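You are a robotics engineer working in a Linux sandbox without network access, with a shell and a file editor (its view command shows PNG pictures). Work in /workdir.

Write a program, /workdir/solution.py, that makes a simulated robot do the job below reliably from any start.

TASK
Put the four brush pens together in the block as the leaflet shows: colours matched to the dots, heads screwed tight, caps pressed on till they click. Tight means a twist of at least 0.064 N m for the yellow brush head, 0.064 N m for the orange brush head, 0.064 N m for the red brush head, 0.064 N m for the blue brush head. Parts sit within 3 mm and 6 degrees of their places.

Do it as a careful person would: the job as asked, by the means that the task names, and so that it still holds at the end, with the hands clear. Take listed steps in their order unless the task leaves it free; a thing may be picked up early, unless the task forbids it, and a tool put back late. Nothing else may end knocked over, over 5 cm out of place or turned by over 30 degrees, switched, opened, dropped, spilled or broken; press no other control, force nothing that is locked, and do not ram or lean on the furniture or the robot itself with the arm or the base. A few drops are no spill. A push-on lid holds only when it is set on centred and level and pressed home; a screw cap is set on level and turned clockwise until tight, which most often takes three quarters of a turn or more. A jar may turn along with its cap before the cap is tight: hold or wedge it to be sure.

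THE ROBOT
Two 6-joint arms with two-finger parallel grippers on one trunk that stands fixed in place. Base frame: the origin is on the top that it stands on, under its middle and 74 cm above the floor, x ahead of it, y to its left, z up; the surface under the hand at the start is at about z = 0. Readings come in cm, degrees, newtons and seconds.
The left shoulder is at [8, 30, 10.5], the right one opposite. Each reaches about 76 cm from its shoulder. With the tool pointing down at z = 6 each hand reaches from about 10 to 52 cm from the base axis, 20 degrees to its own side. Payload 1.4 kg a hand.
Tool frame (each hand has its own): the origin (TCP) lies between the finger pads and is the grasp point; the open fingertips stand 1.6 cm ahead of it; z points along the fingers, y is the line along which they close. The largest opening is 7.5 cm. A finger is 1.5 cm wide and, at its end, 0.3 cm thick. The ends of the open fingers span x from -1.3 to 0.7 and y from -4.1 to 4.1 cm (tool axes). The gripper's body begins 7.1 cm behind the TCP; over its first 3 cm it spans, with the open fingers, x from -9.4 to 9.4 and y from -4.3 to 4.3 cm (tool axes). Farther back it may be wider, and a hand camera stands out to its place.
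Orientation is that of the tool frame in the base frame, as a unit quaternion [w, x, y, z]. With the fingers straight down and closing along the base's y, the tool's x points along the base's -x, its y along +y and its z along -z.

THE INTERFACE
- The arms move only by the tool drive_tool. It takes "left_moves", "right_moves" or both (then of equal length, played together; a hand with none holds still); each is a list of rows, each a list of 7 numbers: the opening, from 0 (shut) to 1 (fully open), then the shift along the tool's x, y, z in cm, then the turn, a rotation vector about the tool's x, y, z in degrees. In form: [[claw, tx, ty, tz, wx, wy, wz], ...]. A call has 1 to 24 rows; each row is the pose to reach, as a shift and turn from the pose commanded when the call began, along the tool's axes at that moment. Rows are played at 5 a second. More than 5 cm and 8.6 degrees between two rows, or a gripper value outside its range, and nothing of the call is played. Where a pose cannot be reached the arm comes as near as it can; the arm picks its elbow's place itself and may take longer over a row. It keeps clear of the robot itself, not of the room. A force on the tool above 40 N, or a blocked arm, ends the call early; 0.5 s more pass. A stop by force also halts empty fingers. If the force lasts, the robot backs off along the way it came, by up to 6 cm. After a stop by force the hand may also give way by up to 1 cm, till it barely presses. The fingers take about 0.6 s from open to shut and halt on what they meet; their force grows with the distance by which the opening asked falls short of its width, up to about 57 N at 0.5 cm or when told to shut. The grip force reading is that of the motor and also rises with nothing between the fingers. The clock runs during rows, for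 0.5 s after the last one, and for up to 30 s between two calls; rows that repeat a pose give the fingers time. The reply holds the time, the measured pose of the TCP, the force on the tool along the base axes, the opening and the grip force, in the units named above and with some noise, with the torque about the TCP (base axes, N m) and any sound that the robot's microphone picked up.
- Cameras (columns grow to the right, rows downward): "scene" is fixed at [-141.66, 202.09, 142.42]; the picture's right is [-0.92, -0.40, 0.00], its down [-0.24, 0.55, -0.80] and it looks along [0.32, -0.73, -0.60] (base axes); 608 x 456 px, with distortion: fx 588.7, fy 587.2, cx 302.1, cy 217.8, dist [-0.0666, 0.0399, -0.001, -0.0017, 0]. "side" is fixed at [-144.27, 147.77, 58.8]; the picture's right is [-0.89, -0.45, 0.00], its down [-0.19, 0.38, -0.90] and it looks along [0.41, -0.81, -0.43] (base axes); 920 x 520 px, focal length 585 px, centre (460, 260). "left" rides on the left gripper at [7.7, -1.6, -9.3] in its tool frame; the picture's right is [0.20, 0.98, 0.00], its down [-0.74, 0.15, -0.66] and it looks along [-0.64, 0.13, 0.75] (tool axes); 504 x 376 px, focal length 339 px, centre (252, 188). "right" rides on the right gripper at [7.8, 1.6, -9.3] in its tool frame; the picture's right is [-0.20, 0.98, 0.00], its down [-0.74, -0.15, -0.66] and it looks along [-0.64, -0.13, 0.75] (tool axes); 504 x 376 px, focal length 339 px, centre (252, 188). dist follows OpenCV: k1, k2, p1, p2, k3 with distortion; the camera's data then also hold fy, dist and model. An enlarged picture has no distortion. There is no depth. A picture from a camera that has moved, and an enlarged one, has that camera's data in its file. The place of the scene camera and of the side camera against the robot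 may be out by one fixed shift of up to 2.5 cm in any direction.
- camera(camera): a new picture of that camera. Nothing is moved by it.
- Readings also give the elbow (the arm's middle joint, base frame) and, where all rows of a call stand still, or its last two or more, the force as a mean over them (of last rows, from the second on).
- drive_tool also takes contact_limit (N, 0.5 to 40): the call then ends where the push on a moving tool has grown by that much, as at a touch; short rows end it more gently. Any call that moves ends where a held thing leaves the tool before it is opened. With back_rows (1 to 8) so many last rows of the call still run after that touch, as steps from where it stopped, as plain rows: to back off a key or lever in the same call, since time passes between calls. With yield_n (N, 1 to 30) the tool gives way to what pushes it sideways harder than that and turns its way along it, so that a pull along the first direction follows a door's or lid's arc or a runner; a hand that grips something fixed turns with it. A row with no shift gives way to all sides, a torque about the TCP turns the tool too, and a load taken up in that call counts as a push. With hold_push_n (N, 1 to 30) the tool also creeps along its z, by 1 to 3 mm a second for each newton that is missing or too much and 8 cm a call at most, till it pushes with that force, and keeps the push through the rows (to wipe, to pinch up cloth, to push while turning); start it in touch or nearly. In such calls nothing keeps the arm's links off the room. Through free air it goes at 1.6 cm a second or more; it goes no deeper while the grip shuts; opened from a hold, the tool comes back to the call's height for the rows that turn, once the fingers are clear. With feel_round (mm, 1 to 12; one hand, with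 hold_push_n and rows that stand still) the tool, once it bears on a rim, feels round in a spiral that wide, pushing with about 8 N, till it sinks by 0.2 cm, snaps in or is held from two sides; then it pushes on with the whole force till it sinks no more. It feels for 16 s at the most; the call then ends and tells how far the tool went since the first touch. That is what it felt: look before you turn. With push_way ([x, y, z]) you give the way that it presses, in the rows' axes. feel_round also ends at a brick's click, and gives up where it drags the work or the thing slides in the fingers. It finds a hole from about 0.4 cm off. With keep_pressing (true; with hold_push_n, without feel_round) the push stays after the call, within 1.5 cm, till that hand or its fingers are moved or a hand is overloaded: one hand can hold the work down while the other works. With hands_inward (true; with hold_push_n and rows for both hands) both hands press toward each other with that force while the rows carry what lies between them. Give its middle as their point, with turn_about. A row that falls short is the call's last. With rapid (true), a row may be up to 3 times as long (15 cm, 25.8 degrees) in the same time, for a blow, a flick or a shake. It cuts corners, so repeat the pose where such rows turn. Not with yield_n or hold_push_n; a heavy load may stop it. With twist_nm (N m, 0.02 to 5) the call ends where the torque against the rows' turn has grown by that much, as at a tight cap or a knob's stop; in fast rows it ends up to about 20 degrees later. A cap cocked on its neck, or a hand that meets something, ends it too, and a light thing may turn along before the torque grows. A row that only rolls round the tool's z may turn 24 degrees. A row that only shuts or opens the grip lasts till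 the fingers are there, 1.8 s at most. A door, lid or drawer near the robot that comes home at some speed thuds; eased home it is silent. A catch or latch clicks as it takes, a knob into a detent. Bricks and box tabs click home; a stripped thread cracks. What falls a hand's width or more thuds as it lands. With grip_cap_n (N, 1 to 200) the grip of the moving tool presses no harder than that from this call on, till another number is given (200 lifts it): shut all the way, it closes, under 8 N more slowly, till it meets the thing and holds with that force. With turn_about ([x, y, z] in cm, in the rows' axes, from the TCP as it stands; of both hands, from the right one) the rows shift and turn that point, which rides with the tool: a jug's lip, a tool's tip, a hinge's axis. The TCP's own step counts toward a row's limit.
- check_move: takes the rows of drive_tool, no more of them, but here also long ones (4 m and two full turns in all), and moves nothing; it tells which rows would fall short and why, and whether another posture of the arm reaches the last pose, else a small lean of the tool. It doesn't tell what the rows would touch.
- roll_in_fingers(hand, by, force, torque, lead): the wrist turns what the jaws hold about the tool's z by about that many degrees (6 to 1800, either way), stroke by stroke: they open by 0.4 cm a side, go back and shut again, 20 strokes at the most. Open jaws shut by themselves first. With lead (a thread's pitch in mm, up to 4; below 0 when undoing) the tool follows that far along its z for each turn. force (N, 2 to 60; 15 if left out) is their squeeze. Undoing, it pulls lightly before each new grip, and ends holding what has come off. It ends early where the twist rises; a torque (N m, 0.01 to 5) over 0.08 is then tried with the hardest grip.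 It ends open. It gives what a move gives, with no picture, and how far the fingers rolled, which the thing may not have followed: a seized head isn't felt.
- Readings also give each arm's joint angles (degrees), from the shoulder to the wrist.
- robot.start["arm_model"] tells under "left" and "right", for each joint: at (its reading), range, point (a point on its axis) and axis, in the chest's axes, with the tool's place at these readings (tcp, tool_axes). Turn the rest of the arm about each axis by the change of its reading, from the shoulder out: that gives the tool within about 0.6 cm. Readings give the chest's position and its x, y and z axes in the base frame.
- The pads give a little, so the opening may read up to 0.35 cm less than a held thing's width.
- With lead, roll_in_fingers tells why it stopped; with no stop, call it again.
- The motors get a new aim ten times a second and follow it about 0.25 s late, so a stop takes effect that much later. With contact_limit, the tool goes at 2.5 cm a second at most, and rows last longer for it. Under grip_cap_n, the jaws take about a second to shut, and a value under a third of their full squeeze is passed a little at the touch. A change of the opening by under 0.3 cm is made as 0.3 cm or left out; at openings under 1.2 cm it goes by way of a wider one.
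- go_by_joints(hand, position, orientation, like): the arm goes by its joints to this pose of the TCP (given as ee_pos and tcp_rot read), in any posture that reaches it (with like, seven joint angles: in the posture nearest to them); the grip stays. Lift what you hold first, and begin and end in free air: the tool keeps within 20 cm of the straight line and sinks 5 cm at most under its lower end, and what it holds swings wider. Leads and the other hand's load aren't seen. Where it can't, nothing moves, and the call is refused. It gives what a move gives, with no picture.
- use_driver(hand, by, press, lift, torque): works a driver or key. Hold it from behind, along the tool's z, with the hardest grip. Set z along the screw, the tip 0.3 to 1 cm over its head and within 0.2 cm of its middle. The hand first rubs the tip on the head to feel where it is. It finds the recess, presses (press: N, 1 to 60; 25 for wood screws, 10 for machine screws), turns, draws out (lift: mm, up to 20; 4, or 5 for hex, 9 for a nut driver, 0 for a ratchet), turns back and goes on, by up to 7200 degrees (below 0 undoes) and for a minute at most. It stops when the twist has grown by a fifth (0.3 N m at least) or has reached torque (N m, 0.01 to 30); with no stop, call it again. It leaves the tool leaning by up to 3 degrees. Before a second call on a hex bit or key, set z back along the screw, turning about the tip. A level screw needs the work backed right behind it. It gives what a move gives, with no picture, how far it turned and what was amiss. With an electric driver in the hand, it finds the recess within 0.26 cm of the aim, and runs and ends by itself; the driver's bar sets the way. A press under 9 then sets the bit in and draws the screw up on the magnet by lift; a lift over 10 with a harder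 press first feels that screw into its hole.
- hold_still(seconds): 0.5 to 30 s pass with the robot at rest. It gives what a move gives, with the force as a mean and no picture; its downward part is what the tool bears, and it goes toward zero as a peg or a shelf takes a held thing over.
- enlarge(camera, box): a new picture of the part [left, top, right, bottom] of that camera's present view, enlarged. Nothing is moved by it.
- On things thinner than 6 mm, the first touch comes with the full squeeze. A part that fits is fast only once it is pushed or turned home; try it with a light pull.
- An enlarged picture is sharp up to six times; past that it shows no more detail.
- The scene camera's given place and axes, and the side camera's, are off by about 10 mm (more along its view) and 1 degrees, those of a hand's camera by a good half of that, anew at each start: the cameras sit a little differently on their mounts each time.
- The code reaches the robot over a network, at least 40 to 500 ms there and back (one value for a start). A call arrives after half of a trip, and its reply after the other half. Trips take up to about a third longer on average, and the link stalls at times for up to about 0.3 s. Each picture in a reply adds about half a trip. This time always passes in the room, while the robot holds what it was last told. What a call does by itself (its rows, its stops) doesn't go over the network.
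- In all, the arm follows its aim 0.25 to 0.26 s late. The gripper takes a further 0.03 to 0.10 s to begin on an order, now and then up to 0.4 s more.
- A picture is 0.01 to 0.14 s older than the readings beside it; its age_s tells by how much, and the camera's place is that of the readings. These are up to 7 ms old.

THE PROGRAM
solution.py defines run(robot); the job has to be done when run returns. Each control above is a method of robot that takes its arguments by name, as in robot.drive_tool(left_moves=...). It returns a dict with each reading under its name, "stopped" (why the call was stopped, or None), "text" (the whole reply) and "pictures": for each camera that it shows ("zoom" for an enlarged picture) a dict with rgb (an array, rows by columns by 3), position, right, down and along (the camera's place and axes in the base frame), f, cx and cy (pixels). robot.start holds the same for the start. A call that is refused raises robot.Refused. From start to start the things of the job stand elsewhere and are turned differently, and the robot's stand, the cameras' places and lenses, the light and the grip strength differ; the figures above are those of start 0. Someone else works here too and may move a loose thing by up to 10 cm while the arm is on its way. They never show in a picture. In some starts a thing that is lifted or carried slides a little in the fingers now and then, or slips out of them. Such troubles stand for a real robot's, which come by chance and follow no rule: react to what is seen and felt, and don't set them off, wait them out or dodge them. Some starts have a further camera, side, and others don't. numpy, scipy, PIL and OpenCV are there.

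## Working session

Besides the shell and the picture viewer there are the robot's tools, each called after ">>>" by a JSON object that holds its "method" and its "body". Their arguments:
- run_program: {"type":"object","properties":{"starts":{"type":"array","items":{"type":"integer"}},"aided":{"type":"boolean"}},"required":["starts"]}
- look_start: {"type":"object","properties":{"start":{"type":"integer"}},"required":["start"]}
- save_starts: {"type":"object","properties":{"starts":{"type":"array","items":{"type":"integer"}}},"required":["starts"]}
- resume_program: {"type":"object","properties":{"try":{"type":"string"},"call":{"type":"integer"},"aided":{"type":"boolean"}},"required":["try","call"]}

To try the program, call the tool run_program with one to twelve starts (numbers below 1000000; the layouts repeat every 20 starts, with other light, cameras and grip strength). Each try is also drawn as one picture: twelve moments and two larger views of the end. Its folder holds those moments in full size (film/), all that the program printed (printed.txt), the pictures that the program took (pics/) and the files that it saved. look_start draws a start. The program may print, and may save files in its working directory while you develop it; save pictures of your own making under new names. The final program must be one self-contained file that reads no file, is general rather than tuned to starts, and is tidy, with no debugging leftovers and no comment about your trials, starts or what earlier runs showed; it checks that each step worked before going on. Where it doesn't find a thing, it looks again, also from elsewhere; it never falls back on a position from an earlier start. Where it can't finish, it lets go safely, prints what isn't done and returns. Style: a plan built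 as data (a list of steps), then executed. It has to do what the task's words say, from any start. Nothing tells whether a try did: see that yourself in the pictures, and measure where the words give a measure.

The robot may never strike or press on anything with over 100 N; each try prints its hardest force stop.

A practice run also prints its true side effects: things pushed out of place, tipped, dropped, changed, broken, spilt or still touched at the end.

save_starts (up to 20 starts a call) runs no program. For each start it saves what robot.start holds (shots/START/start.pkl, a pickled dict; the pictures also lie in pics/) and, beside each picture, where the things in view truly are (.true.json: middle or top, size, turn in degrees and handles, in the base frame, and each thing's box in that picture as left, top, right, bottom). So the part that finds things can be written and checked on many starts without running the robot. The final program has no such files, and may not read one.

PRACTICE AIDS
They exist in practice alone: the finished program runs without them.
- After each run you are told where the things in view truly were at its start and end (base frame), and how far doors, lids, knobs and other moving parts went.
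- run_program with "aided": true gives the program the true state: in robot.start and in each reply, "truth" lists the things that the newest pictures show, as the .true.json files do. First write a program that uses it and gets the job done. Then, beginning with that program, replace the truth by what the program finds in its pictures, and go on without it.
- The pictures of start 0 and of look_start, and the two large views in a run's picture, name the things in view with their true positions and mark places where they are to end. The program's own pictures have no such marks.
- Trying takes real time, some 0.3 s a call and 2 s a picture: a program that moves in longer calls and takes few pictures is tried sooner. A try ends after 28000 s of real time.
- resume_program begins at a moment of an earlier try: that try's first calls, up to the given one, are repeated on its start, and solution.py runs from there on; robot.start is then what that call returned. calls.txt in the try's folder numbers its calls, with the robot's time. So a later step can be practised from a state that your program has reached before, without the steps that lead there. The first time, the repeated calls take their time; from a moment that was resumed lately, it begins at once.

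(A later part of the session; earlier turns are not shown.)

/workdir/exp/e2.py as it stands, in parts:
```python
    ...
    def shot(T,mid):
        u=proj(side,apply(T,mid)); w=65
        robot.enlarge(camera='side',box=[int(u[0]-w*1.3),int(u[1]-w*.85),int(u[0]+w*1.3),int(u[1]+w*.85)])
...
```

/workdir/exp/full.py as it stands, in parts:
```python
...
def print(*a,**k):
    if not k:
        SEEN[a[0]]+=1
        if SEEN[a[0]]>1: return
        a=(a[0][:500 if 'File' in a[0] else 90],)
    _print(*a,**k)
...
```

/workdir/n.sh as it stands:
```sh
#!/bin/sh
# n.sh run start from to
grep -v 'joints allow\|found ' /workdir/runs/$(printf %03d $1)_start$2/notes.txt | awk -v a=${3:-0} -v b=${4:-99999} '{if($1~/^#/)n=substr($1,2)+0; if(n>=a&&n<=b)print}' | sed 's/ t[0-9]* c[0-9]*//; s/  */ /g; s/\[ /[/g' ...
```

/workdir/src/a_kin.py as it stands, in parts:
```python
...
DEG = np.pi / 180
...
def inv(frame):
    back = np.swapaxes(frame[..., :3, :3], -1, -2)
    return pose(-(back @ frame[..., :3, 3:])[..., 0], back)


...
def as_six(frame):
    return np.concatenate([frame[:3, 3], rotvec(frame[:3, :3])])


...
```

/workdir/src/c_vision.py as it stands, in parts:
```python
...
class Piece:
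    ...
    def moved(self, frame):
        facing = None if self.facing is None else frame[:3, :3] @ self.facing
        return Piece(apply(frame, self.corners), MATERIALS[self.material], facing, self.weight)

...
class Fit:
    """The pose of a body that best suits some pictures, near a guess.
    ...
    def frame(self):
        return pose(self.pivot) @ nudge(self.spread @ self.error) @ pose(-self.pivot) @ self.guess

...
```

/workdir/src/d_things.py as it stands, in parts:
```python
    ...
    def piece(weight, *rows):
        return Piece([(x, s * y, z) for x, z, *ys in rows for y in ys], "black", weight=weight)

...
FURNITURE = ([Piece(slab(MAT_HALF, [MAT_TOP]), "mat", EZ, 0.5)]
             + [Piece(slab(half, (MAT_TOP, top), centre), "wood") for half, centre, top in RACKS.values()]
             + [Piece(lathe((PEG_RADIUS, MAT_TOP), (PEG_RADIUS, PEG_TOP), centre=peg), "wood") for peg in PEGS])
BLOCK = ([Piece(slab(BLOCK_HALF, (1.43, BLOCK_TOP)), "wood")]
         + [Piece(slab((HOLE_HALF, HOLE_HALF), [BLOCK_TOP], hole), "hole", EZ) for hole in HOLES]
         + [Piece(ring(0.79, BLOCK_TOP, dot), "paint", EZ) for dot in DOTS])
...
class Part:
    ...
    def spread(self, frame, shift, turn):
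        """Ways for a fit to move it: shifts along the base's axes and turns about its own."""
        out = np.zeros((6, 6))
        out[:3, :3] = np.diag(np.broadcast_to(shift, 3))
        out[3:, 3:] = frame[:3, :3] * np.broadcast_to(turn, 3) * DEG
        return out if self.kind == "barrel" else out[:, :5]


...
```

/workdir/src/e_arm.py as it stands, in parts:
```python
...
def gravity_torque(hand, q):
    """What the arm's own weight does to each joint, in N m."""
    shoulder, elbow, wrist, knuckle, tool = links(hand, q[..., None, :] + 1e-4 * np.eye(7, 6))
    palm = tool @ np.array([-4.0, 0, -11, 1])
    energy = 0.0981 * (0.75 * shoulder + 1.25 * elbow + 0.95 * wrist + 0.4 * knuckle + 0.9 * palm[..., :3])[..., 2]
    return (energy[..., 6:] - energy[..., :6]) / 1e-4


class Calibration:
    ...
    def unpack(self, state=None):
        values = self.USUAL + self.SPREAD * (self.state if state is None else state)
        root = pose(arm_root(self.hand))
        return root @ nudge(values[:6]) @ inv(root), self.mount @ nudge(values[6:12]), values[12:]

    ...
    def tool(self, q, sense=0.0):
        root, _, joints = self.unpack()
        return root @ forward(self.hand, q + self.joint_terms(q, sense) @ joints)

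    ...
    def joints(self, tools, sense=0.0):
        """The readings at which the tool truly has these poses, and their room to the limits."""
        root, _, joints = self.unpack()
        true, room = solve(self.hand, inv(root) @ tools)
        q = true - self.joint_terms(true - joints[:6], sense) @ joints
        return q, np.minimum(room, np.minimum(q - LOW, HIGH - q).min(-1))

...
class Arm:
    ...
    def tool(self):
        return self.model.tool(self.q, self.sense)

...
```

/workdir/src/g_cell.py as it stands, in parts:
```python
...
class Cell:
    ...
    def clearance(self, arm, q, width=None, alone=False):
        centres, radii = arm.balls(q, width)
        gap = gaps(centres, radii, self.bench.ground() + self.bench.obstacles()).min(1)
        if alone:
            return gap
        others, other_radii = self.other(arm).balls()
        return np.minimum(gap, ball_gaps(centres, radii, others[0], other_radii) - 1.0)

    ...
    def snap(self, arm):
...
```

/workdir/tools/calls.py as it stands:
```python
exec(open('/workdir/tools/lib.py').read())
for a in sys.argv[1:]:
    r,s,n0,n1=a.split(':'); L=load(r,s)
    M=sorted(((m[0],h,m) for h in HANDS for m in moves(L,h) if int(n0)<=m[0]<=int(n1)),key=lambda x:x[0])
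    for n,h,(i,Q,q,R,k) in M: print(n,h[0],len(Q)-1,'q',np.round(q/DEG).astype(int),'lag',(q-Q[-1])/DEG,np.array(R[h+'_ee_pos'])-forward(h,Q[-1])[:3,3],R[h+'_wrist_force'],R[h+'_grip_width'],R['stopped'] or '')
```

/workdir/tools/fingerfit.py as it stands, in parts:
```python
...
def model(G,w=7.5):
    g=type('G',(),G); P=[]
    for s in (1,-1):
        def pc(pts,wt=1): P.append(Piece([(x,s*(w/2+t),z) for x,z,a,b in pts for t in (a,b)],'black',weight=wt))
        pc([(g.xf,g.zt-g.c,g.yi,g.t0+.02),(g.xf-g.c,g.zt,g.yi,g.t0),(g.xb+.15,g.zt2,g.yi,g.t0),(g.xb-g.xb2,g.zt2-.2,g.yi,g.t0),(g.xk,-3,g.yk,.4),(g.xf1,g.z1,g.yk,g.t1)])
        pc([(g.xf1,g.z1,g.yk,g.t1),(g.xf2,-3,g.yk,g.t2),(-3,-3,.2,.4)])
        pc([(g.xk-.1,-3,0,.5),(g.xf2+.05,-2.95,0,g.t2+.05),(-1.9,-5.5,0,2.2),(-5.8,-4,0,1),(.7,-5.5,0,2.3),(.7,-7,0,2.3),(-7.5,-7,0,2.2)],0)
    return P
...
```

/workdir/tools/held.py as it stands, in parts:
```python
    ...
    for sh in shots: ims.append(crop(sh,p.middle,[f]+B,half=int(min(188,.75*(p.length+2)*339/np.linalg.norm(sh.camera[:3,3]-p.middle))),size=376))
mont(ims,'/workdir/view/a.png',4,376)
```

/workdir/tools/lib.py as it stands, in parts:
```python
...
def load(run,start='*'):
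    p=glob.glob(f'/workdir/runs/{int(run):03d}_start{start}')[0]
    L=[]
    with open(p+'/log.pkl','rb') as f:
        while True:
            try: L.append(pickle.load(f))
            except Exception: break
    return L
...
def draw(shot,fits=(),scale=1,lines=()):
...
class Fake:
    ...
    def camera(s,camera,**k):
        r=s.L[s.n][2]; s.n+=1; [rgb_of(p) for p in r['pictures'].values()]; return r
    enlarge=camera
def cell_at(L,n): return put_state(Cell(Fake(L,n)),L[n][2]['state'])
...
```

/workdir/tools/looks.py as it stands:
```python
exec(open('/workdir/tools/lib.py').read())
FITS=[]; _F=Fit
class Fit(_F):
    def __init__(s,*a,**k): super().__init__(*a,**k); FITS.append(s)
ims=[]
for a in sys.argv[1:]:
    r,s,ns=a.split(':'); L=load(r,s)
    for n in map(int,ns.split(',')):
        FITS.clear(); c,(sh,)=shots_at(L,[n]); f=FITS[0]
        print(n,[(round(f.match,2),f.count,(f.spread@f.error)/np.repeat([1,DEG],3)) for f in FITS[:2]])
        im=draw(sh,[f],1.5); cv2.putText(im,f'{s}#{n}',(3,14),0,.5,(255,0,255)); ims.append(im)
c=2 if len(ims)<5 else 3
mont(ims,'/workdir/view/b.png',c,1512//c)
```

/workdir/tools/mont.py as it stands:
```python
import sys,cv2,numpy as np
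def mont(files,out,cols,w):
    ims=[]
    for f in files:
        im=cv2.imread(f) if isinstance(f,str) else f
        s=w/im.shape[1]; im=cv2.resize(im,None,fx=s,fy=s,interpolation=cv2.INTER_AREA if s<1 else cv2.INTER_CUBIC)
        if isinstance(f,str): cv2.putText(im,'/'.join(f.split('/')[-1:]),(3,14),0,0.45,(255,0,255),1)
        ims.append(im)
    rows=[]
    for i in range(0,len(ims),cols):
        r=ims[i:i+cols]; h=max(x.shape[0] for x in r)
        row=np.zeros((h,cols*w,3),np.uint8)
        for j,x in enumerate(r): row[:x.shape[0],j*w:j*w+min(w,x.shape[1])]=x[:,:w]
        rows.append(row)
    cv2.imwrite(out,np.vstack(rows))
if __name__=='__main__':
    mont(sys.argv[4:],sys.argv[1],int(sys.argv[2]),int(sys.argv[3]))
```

```bash
cd /workdir && cat > tools/blocktest.py <<'E'
exec(open('/workdir/tools/lib.py').read())
import re
for a in sys.argv[1:]:
    r,s=a.split(':'); L=load(r,s)
    for l in open(glob.glob(f'/workdir/runs/{int(r):03d}_start{s}')[0]+'/notes.txt'):
        m=re.match(r'#(\d+) .*poor look (\w+) (\S+) (\d+)',l)
        if not m or int(m[4])<60: continue
        n=int(m[1]); c=cell_at(L,n); arm=c.arms[m[2]]; shot=c.snap(arm); bench=c.bench; pivot=arm.tool[:3,3]
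        doubt=arm.model.doubt(arm.q,arm.sense,shot.camera,pivot)
        parts=[(p.pieces,p.frame) for p in bench.parts.values() if p.frame is not None]
        block=[piece.moved(inv(bench.frame)@bench.block) for piece in BLOCK]
        full=Fit([shot],FURNITURE+block,bench.frame,doubt,pivot,parts)
        fur=Fit([shot],FURNITURE,bench.frame,doubt,pivot,parts+[(BLOCK,bench.block)])
        shot.camera=bench.frame@inv(fur.frame)@shot.camera
        b=Fit([shot],BLOCK,bench.block,np.diag((.6,.6,0,0,0,4*DEG))[:,(0,1,5)],others=parts+[(FURNITURE,bench.frame)])
        print(s,n,'full %.2f %d fur %.2f %d block %.2f %d gain %.2f q %.2f'%(full.match,full.count,fur.match,fur.count,b.match,b.count,(fur.count+b.count)/full.count,(fur.votes.sum()+getattr(b,'votes',np.zeros(1)).sum())/full.votes.sum()),b.error*(.6,.6,4))
E
python tools/blocktest.py 17:22 17:23 17:24 17:28 17:35 17:39
```

```text
22 326 full 0.72 162 fur 0.53 69 block 0.90 95 gain 1.01 q 1.02 [-0.02  0.01  0.1 ]
22 340 full 0.74 168 fur 0.61 79 block 0.84 91 gain 1.01 q 1.01 [0.01 0.01 0.15]
22 343 full 0.66 170 fur 0.50 89 block 0.99 75 gain 0.96 q 0.98 [-0.02  0.04  0.03]
22 351 full 0.70 161 fur 0.57 75 block 0.86 89 gain 1.02 q 1.03 [0.01 0.02 0.09]
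22 369 full 0.70 192 fur 0.56 100 block 1.00 94 gain 1.01 q 1.01 [-0.02  0.03  0.01]
22 372 full 0.71 194 fur 0.57 102 block 0.98 91 gain 0.99 q 0.99 [-0.02  0.03  0.02]
22 386 full 0.72 178 fur 0.62 88 block 0.97 109 gain 1.11 q 0.99 [-0.17  0.01 -0.42]
22 391 full 0.73 202 fur 0.72 104 block 0.98 128 gain 1.15 q 1.05 [-0.17  0.03 -0.44]
22 638 full 0.75 213 fur 0.61 40 block 0.85 188 gain 1.07 q 1.02 [-0.06  0.09  0.1 ]
23 185 full 0.74 204 fur 0.92 130 block 0.92 85 gain 1.05 q 1.02 [-0.07 -0.02  0.18]
23 871 full 0.72 247 fur 0.95 141 block 0.97 195 gain 1.36 q 1.45 [ 0.23  0.05 -1.59]
23 881 full 0.68 230 fur 0.99 130 block 0.88 190 gain 1.39 q 1.43 [ 0.26  0.1  -1.59]
23 895 full 0.75 147 fur 0.90 111 block 0.92 77 gain 1.28 q 1.41 [ 0.28  0.1  -1.65]
23 911 full 0.74 137 fur 0.91 115 block 0.93 65 gain 1.31 q 1.37 [ 0.27  0.12 -1.69]
23 921 full 0.74 267 fur 0.95 250 block 0.89 96 gain 1.30 q 1.27 [ 0.24  0.03 -1.64]
23 1007 full 0.74 117 fur 0.85 96 block 0.88 42 gain 1.18 q 1.18 [ 0.26  0.03 -1.58]
23 1124 full 0.71 178 fur 0.96 88 block 0.96 152 gain 1.35 q 1.77 [ 0.27  0.03 -1.6 ]
23 1187 full 0.70 177 fur 0.96 110 block 1.00 127 gain 1.34 q 1.42 [ 0.25  0.04 -1.62]
23 1194 full 0.69 150 fur 0.97 90 block 0.92 119 gain 1.39 q 1.67 [ 0.16  0.   -1.95]
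23 1198 full 0.51 150 fur 0.98 90 block 0.99 192 gain 1.88 q 2.12 [ 0.27 -0.02 -1.66]
23 1253 full 0.73 236 fur 0.88 70 block 0.96 220 gain 1.23 q 1.54 [ 0.24  0.06 -1.65]
24 441 full 0.73 205 fur 0.60 86 block 0.88 128 gain 1.04 q 1.06 [0.01 0.04 0.39]
24 449 full 0.73 206 fur 0.62 88 block 0.90 131 gain 1.06 q 1.07 [0.01 0.04 0.4 ]
24 474 full 0.72 204 fur 0.60 86 block 0.90 127 gain 1.04 q 1.05 [0.   0.04 0.42]
28 150 full 0.68 222 fur 0.83 129 block 0.54 91 gain 0.99 q 1.02 [-0.06 -0.02  0.08]
28 171 full 0.63 181 fur 0.84 131 block 0.38 50 gain 1.00 q 1.03 [-0.06 -0.02  0.07]
28 186 full 0.52 137 fur 0.63 116 block 0.05 4 gain 0.88 q 0.88 [-0.78 -0.04  4.75]
28 216 full 0.50 132 fur 0.62 114 block 0.03 2 gain 0.88 q 0.85 [-1.09 -0.05  5.45]
28 224 full 0.64 170 fur 0.73 109 block 0.52 59 gain 0.99 q 1.03 [-0.05 -0.01  0.07]
28 239 full 0.44 113 fur 0.61 112 block 0.10 5 gain 1.04 q 0.96 [-0.75 -0.03  3.82]
28 597 full 0.73 238 fur 0.81 170 block 0.56 70 gain 1.01 q 1.03 [-0.    0.03 -0.21]
28 630 full 0.73 245 fur 0.81 169 block 0.54 75 gain 1.00 q 1.01 [-0.03  0.07 -0.1 ]
28 779 full 0.59 209 fur 0.94 193 block 0.17 25 gain 1.04 q 1.00 [-0.05  0.01 -0.59]
28 797 full 0.72 257 fur 0.96 160 block 0.51 97 gain 1.00 q 1.01 [ 0.04 -0.01 -0.04]
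28 1062 full 0.75 226 fur 0.79 197 block 0.53 28 gain 1.00 q 1.00 [ 0.02 -0.01  0.06]
35 244 full 0.73 189 fur 0.58 107 block 0.99 74 gain 0.96 q 1.02 [-0.06  0.01  0.07]
35 696 full 0.60 78 fur 0.60 78 block 0.00 0 gain 1.00 q 1.00 [0. 0. 0.]
35 747 full 0.69 82 fur 0.69 82 block 0.00 0 gain 1.00 q 1.00 [0. 0. 0.]
39 610 full 0.41 83 fur 0.80 88 block 0.81 80 gain 2.02 q 2.29 [ 0.22 -0.05 -0.26]
39 1050 full 0.65 170 fur 0.65 170 block 0.00 0 gain 1.00 q 1.00 [0. 0. 0.]
```

```bash
cd /workdir && python tools/looks.py 17:28:186,239,779 17:39:610
```

```text
poor look left 0.52 137
186 [(0.52, 137, array([ 0.03,  0.02,  0.01, -0.03, -0.08, -0.06])), (0.63, 116, array([ 0.09,  0.02,  0.01, -0.05,  0.05, -0.  ]))]
poor look left 0.44 113
239 [(0.44, 113, array([ 0.11,  0.1 ,  0.03, -0.04, -0.03,  0.02])), (0.61, 112, array([ 0.13,  0.09,  0.04, -0.04,  0.05,  0.06]))]
poor look left 0.59 209
block? 0.10 0.34 0.27 40 [ 23.8  -12.18   0.     0.     0.    -0.05]
779 [(0.59, 209, array([ 0.04, -0.03, -0.01,  0.04,  0.06, -0.06])), (0.94, 193, array([ 0.03, -0.03, -0.01,  0.03,  0.04, -0.05]))]
poor look left 0.41 83
610 [(0.41, 83, array([ 0.42, -0.01,  0.12,  0.15, -0.49,  0.25])), (0.8, 88, array([ 0.46,  0.05,  0.13,  0.14, -0.54,  0.15]))]
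```

View /workdir/view/b.png

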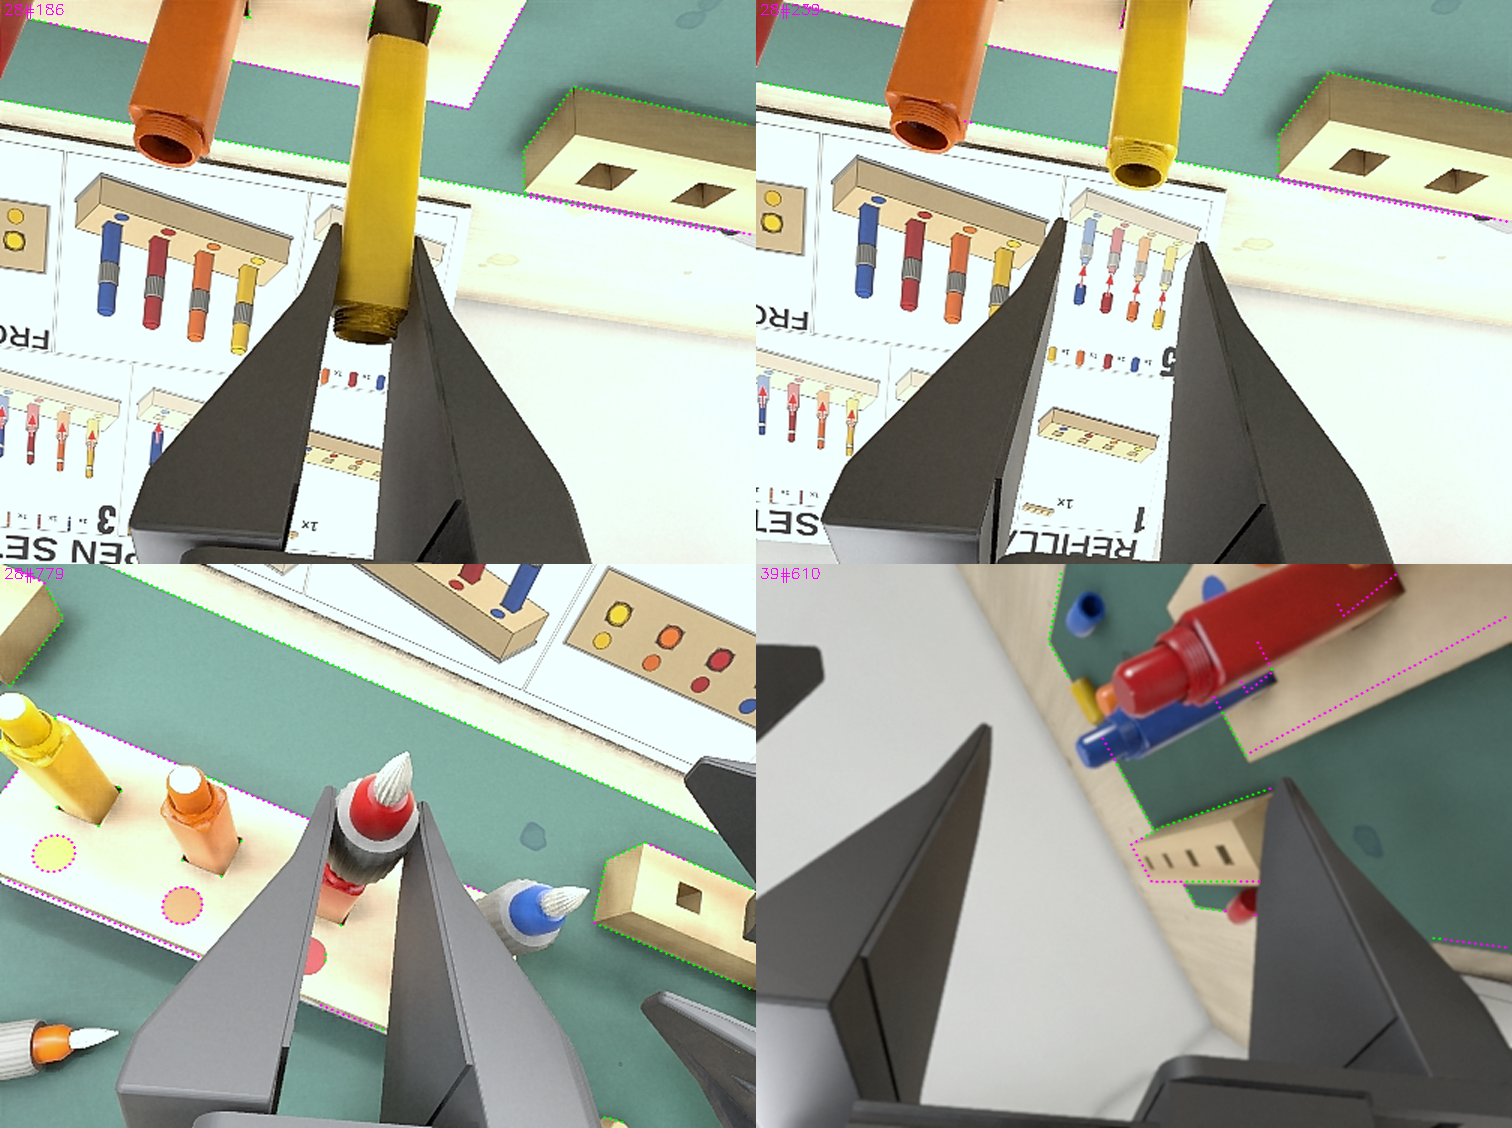

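```bash
cd /workdir && python tools/calls.py 17:39:604:616; ./n.sh 17 39 604 622; cat > /tmp/a.py <<'E'
exec(open('/workdir/tools/lib.py').read())
L=load(17,39); n=610; c=cell_at(L,n); arm=c.arms['left']; q0=arm.q; shot=c.snap(arm); print((arm.q-q0)/DEG,L[n][2]['pictures']['left']['age_s'],L[n][2]['t'],L[n-1][2]['t'])
print(c.clearance(arm,arm.q[None]),shot.camera[:3,3],arm.tool, gravity_torque('left',arm.q))
bench=c.bench; parts=[(p.pieces,p.frame) for p in bench.parts.values() if p.frame is not None]
doubt=arm.model.doubt(arm.q,arm.sense,shot.camera,arm.tool[:3,3]); print(np.linalg.norm(doubt,axis=1)/np.repeat([1,DEG],3))
f=Fit([shot],FURNITURE+BLOCK,bench.frame,np.r_[[.5]*3,[1.5*DEG]*3],arm.tool[:3,3],parts); print(f.match,f.count,f.spread@f.error/np.repeat([1,DEG],3))
cam=bench.frame@inv(f.frame)@shot.camera; print(as_six(inv(shot.camera)@cam)/np.repeat([1,DEG],3)); print((arm.model.joints(cam@inv(arm.model.unpack()[1]))[0]-arm.q)/DEG)
mont([draw(shot,[f],1.5)],'/workdir/view/a.png',1,756)
E
python /tmp/a.py
```

```text
604 r 3 q [ 30  17  82  75  -4 -31] lag [-0.09  0.22 -0.   -0.45  0.11  0.25] [ 0.19  0.07 -0.13] [-1.1, 0.1, -0.2] 0.0 
605 r 5 q [ 30  18  74  82  -4 -31] lag [ 0.15  0.32 -0.45 -0.16  0.04  0.03] [0.16 0.21 0.  ] [-2.1, -0.9, -1.5] 0.0 
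606 r 1 q [ 30  18  74  82  -3 -31] lag [ 0.1   0.35 -0.53 -0.02  0.1   0.08] [0.15 0.18 0.02] [-2.3, -1.9, -1.7] 0.0 
607 r 12 q [ 47   4  87  84 -22 -41] lag [-0.3   0.5   0.13 -0.43  0.73  0.69] [ 0.08  0.14 -0.32] [0.4, 0.0, -0.6] 7.49 
609 l 3 q [-36  49  49  69 -60 -16] lag [-0.01 -0.41  0.65 -1.16 -0.59  1.02] [-0.   -0.18  0.23] [-2.7, 1.6, -1.3] 7.49 
613 l 20 q [ 12  14  99  79 -11 -64] lag [-0.14  0.1   0.29  0.12 -0.57  0.72] [-0.19 -0.31 -0.12] [2.8, 0.1, 0.5] 7.49 
615 l 13 q [ 40 -13 131  50 -37 -31] lag [-0.08  0.38 -0.01  0.08  0.5  -0.68] [-0.09  0.1  -0.22] [0.3, 0.5, 0.5] 7.49 
#610 poor look left 0.41 83
#610 pen blue barrel 0.81 74 [0.09 -0. -0. 0.01 0.17 0.06]
#612 placed blue cartridge err[0.11 -0.05 -0.07] tilt0 0.89 77 [0.06 -0.07 0.45]
#612 STATE
#612 STEP blue head None
#616 inspect try blue head 0.97 207
#616 sureness 0.00
#616 inspect blue head err[0.04 -0.02 0.01] tilt90 dir1.00 0.97 207
#616 plan blue head 0.68 [('left', 0.37), ('left', 0.92)]Traceback (most recent call last):
  File "/tmp/a.py", line 2, in <module>
    L=load(17,39); n=610; c=cell_at(L,n); arm=c.arms['left']; q0=arm.q; shot=c.snap(arm); print((arm.q-q0)/DEG,L[n][2]['pictures']['left']['age_s'],L[n][2]['t'],L[n-1][2]['t'])
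                                                                                                                                                    ~~~~~~~^^^^^
KeyError: 't'
```

```bash
cd /workdir && sed -i "s/,L\[n\]\[2\]\['t'\],L\[n-1\]\[2\]\['t'\]//" /tmp/a.py && python /tmp/a.py; python tools/calls.py 17:39:520:600 | grep ' l '
```

```text
[-0.05  0.34 -0.7   0.58 -0.02 -0.51] 0.038
[2.73] [35.8   2.89 15.96] [[-0.66  0.61 -0.45 37.1 ]
 [ 0.66  0.17 -0.73 -8.75]
 [-0.37 -0.78 -0.51 12.37]
 [ 0.    0.    0.    1.  ]] [ 0.   12.61  5.77  0.23  0.41 -0.03]
[0.12 0.12 0.12 0.21 0.21 0.2 ]
0.7607655502392344 159 [ 0.69 -0.1   0.04  0.08 -0.4  -0.27]
[-0.27 -0.64 -0.21 -0.14  0.07 -0.47]
[-0.21 -2.63  4.98 -3.1  -0.23  1.2 ]
534 l 6 q [-19  -7 157 -44 -63  91] lag [-0.16  0.12  0.5  -1.65  0.9   1.19] [ 0.13 -0.07  0.02] [-0.7, -1.8, 0.5] 7.49 
549 l 21 q [-30  35  67  67 -62 -14] lag [-0.13 -0.1  -0.09 -0.51  0.58  1.  ] [ 0.09 -0.09  0.02] [-2.7, 0.3, -0.8] 7.49 
```

View /workdir/view/a.png

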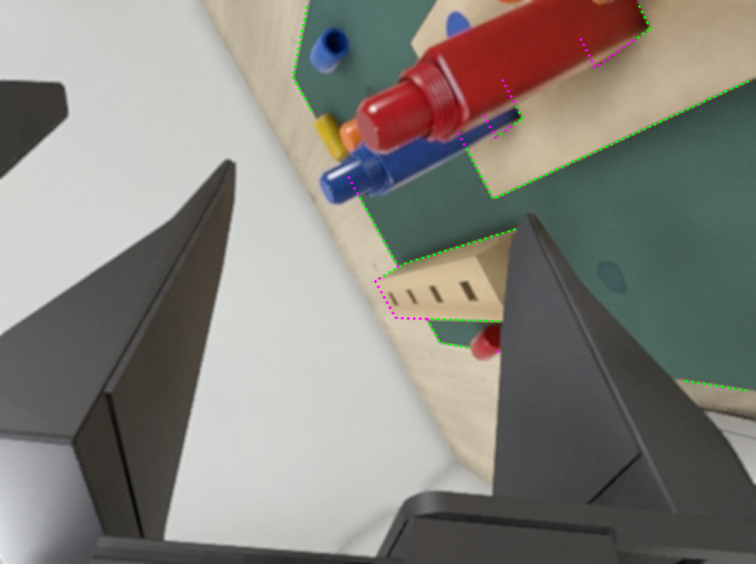

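```bash
cd /workdir && cat > /tmp/a.py <<'E'
exec(open('/workdir/tools/lib.py').read())
L=load(17,39)
for n in range(10,700):
    if L[n][0]!='camera' or L[n][1]['camera']!='left': continue
    c=cell_at(L,n); arm=c.arms['left']; q0=arm.q; shot=c.snap(arm); bench=c.bench
    parts=[(p.pieces,p.frame) for p in bench.parts.values() if p.frame is not None]
    doubt=arm.model.doubt(arm.q,arm.sense,shot.camera,arm.tool[:3,3])
    f=Fit([shot],FURNITURE+BLOCK,bench.frame,3*doubt,arm.tool[:3,3],parts); e=f.spread@f.error/np.repeat([1,DEG],3)
    if np.abs(e[:3]).max()>.2 or 530<n<620: print(n,round(f.match,2),f.count,e,np.round(arm.q/DEG),gravity_torque('left',arm.q)[3:])
E
python /tmp/a.py
```

```text
12 0.85 202 [-0.33  0.34 -0.   -0.37  0.19 -0.35] [ 37. -41. 122.  81. -28.  63.] [ 0.39  0.25 -0.02]
14 0.89 268 [ 0.41 -0.22  0.    0.24 -0.37 -0.53] [ 45. -42. 151.  44. -57. 100.] [ 0.54  0.39 -0.01]
16 0.91 159 [-0.03 -0.05 -0.3   0.16  0.89 -0.07] [  5. -71. 166.  17. -23.  91.] [ 1.29  0.08 -0.03]
18 0.94 300 [-0.3   0.07  0.02  0.04 -0.12 -0.02] [ -5. -42. 143.  46. -39.  79.] [ 0.71  0.28 -0.02]
20 0.89 359 [-0.18  0.27 -0.03  0.17 -0.32  0.38] [-41. -17. 138.  12. -20. 115.] [ 1.04  0.13 -0.02]
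22 0.8 281 [-0.25  0.03  0.03  0.1  -0.43  0.38] [-68. -12. 147. -19.  20.  92.] [ 1.27 -0.06 -0.03]
58 0.93 186 [-0.28  0.07 -0.07 -0.08 -0.31  0.03] [-24. -16. 125.  79. -12.  41.] [-0.23  0.12 -0.  ]
535 0.8 217 [-0.3   0.21  0.25  0.37  0.39  0.4 ] [-19.  -7. 157. -44. -63.  90.] [ 1.09  0.13 -0.03]
551 0.84 206 [ 0.17 -0.08 -0.1   0.02  0.04 -0.04] [-30.  35.  68.  66. -62. -14.] [ 0.19  0.43 -0.03]
559 0.85 211 [ 0.14 -0.08 -0.08  0.01  0.03 -0.04] [-30.  35.  68.  67. -62. -14.] [ 0.19  0.43 -0.03]
563 0.85 207 [ 0.15 -0.09 -0.08  0.    0.03 -0.04] [-30.  35.  68.  67. -62. -14.] [ 0.19  0.43 -0.03]
587 0.85 211 [ 0.14 -0.09 -0.08  0.01  0.03 -0.03] [-30.  35.  68.  66. -62. -14.] [ 0.19  0.43 -0.03]
610 0.76 159 [ 0.69 -0.1   0.04  0.09 -0.38 -0.25] [-36.  49.  48.  70. -60. -17.] [ 0.23  0.41 -0.03]
614 0.99 306 [-0.03  0.22 -0.03 -0.03  0.09 -0.28] [ 12.  14.  99.  79. -11. -64.] [-0.31  0.06 -0.01]
616 0.8 149 [ 0.    0.14  0.17 -0.1   0.39 -0.24] [ 40. -13. 131.  50. -37. -31.] [ 0.26  0.28 -0.01]
619 0.97 289 [-0.1  -0.01 -0.01 -0.22  0.09 -0.29] [-16.  -9. 130.  52.  15. -93.] [ 0.15 -0.16  0.  ]
656 0.37 11 [ 0.02 -0.1   0.49 -0.85 -0.31 -0.03] [-59.   7. 109.  -2.   4.   3.] [ 1.3  -0.01 -0.  ]
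683 0.31 9 [ 0.03 -0.11  0.54 -0.98 -0.4  -0.04] [-59.   3. 113.  -3.   4.   4.] [ 1.31 -0.01 -0.  ]
```

```bash
cd /workdir && wc -l src/*.py exp/*.py && cat b.sh && cat exp/full.py && cat exp/dev.py
```

```text
   159 src/a_kin.py
   123 src/b_space.py
   297 src/c_vision.py
   222 src/d_things.py
   279 src/e_arm.py
   138 src/f_find.py
   278 src/g_cell.py
   135 src/h_grasp.py
   169 src/i_measure.py
   294 src/j_handle.py
   120 src/k_finish.py
    89 src/l_plan.py
    35 exp/common.py
    57 exp/dev.py
    15 exp/e1.py
    21 exp/e2.py
    39 exp/e3.py
    25 exp/e4.py
    10 exp/e5.py
     8 exp/e6.py
    12 exp/e7.py
    19 exp/e8.py
    28 exp/e9.py
    34 exp/full.py
  2606 total
#!/bin/sh
cd /workdir && cat src/[a-z]_*.py exp/dev.py exp/$1.py > solution.py && python -m pyflakes solution.py 2>/dev/null | head; python -c "import ast;ast.parse(open('/workdir/solution.py').read())"
_run,_Cell=run,Cell
_let_go=let_go; TESTED=[]
class Stop(BaseException): pass
_note=note; SEEN=collections.Counter()
def rel(p):
    a,b=(Rec.me.truth.get(p.colour+' '+NAMES[k]) for k in (p.kind,'barrel'))
    if not(a and b): return ''
    return 'T%s y%d t%d/%d'%(np.array(a['centre'])-(b['centre'] if a is not b else [*a['centre'][:2],6.4])-[0,0,SEAT[p.kind]+p.length/2-4.3],a['yaw'],a['tilt'],b['tilt'])
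def note(*a):
    if a[0] in('feel','reached','released','lifted'): a=(*a,rel(a[1]))
    _note(*a)
    if a[0]=='TROUBLE': SEEN['n']+=1
    if a[0] in('TROUBLE','STEP') and (Rec.me.t>CAP or SEEN['n']>25): raise Stop()
_print=print
def print(*a,**k):
    if not k:
        SEEN[a[0]]+=1
        if SEEN[a[0]]>1: return
        a=(a[0][:500 if 'File' in a[0] else 90],)
    _print(*a,**k)
CAP=3500
def let_go(cell,arm,room):
    p=arm.load
    if p.kind=='head' and cell.bench.on_pen(p) and not TESTED and Rec.me.truth and int(os.getcwd().split('start')[-1])%3==0:
        TESTED.append(1); t=arm.tool; arm.glide(shifted(t,1.2*EZ),speed=2.0); note('lifted',p,tr(cell.bench.pen(p)[0]),arm.force)
        tool=tool_at_seat(cell,arm,t); lower(arm,tool,arm.grip[:3,3],.6,.85); arm.feel_in(tool,arm.grip[:3,3],.6,.65)
    _let_go(cell,arm,room); note('released',p)
def run(robot):
    global Cell
    robot=Rec(robot); cell=robot.cell=_Cell(robot); Cell=lambda r: cell
    try: _run(robot)
    except Stop: print('CAPPED')
    except Exception: note(traceback.format_exc()); print(traceback.format_exc()[-500:])
    import resource; note('END',resource.getrusage(0).ru_maxrss//1000)

import pickle,time,traceback,os,sys,io
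np.set_printoptions(precision=2,suppress=True,linewidth=250,legacy='1.25') if np.__version__>='2' else np.set_printoptions(precision=2,suppress=True,linewidth=250)
NAMES={'barrel':'pen barrel','cartridge':'ink cartridge','head':'brush head','cap':'brush cap'}
class Rec:
    me=None
    def __init__(s,robot):
        s.r=robot; s.start=robot.start; s.Refused=robot.Refused; s.f=open('log.pkl','wb'); s.n=0; s.t=0; s.truth={}; s.txt=open('notes.txt','w'); Rec.me=s; s._w('start',{},robot.start)
    def _w(s,name,k,r):
        s.t=r.get('t',s.t); s.truth.update({x['name']:x for x in r.get('truth') or []}); s.last=r
        r=dict(r); r['pictures']={c:{**{a:b for a,b in p.items() if a!='rgb'},'png':cv2.imencode('.png',np.ascontiguousarray(p['rgb']))[1] if c not in('scene','side') else None} for c,p in (r.get('pictures') or {}).items()}
        if name in('camera','enlarge') and 'cell' in s.__dict__: r['state']=state_of(s.cell)
        pickle.dump((name,k,r),s.f); s.f.flush()
        if name not in('camera','enlarge','start'):
            x=[l for l in r['text'].split('\n') if l and not l.startswith(('t:','left_','right_','chest','head pan','left joints allow','right joints allow'))]
            if x: note('TEXT',name,*x)
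    def world(s):
        b=s.__dict__.get('cell') and s.cell.bench
        if not b or b.frame is None: return np.eye(4)
        try: B=pickle.load(open('/workdir/exp/boards.pkl','rb'))[int(os.getcwd().split('start')[-1])%20]
        except Exception: return np.eye(4)
        return B@inv(b.frame)
    def __getattr__(s,name):
        def f(**k):
            r=getattr(s.r,name)(**k); s.n+=1; s._w(name,k,r); return r
        return f
def note(*a):
    R=Rec.me; o=[]
    for x in a:
        if isinstance(x,Part):
            t=R and R.truth.get(x.colour+' '+NAMES[x.kind]); o.append(x.name)
            if t and x.frame is not None and a[0] in('inspect','placed','line up','found'): o.append('err%s'%(apply(R.world(),x.middle)-t['centre'])+' tilt%d'%t['tilt']+(' dir%.2f'%(x.frame[:3,2]@lying_axes((t['yaw']-90)*DEG)[:,2]) if t['tilt']>45 else ''))
        else: o.append('%.2f'%x if isinstance(x,(float,np.floating)) else str(x))
    if R: print('#%d t%.0f c%.0f'%(R.n,R.t,time.process_time()),*o,file=R.txt,flush=True)
    else: print(*o)
def state_of(cell):
    def plain(o,drop): return {k:v for k,v in vars(o).items() if k not in drop}
    return pickle.dumps(dict(bench=plain(cell.bench,('parts',)),parts={k:plain(p,('pieces','radius','length')) for k,p in cell.bench.parts.items()},arms={h:(plain(a,('robot','model','load')),vars(a.model),a.load and (a.load.kind,a.load.colour)) for h,a in cell.arms.items()}))
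def put_state(cell,S):
    S=pickle.loads(S); vars(cell.bench).update(S['bench'])
    for k,p in cell.bench.parts.items(): vars(p).update(S['parts'][k])
    for h,a in cell.arms.items(): A=S['arms'][h]; vars(a).update(A[0]); vars(a.model).update(A[1]); a.load=cell.bench.parts[A[2]] if len(A)>2 and A[2] else None
    return cell
def save_state(cell):
    open('state%d.pkl'%Rec.me.n,'wb').write(state_of(cell)); note('STATE')
def load_state(robot,files):
    import glob
    cell=robot.cell=Cell(robot)
    for f in [g for p in files for g in sorted(glob.glob('/workdir/runs/'+p))[::-1]]:
        put_state(cell,open(f,'rb').read())
        if all(np.linalg.norm(cell.arms[h].read[:3,3]-robot.start[h+'_ee_pos'])<.15 for h in HANDS): note('LOADED',f); return cell
    raise Exception('no state')
def zoom(cell,arm,point,half=45):
    s=cell.snap(arm); u,v=s.project(point); u=int(np.clip(u,half,504-half)); v=int(np.clip(v,half,376-half))
    cell.robot.enlarge(camera=arm.hand,box=[u-half,v-half,u+half,v+half])
def tr(p):
    t=Rec.me.truth.get(p.colour+' '+NAMES[p.kind]); return t and {k:v for k,v in t.items() if k not in('box','name','size')}
```

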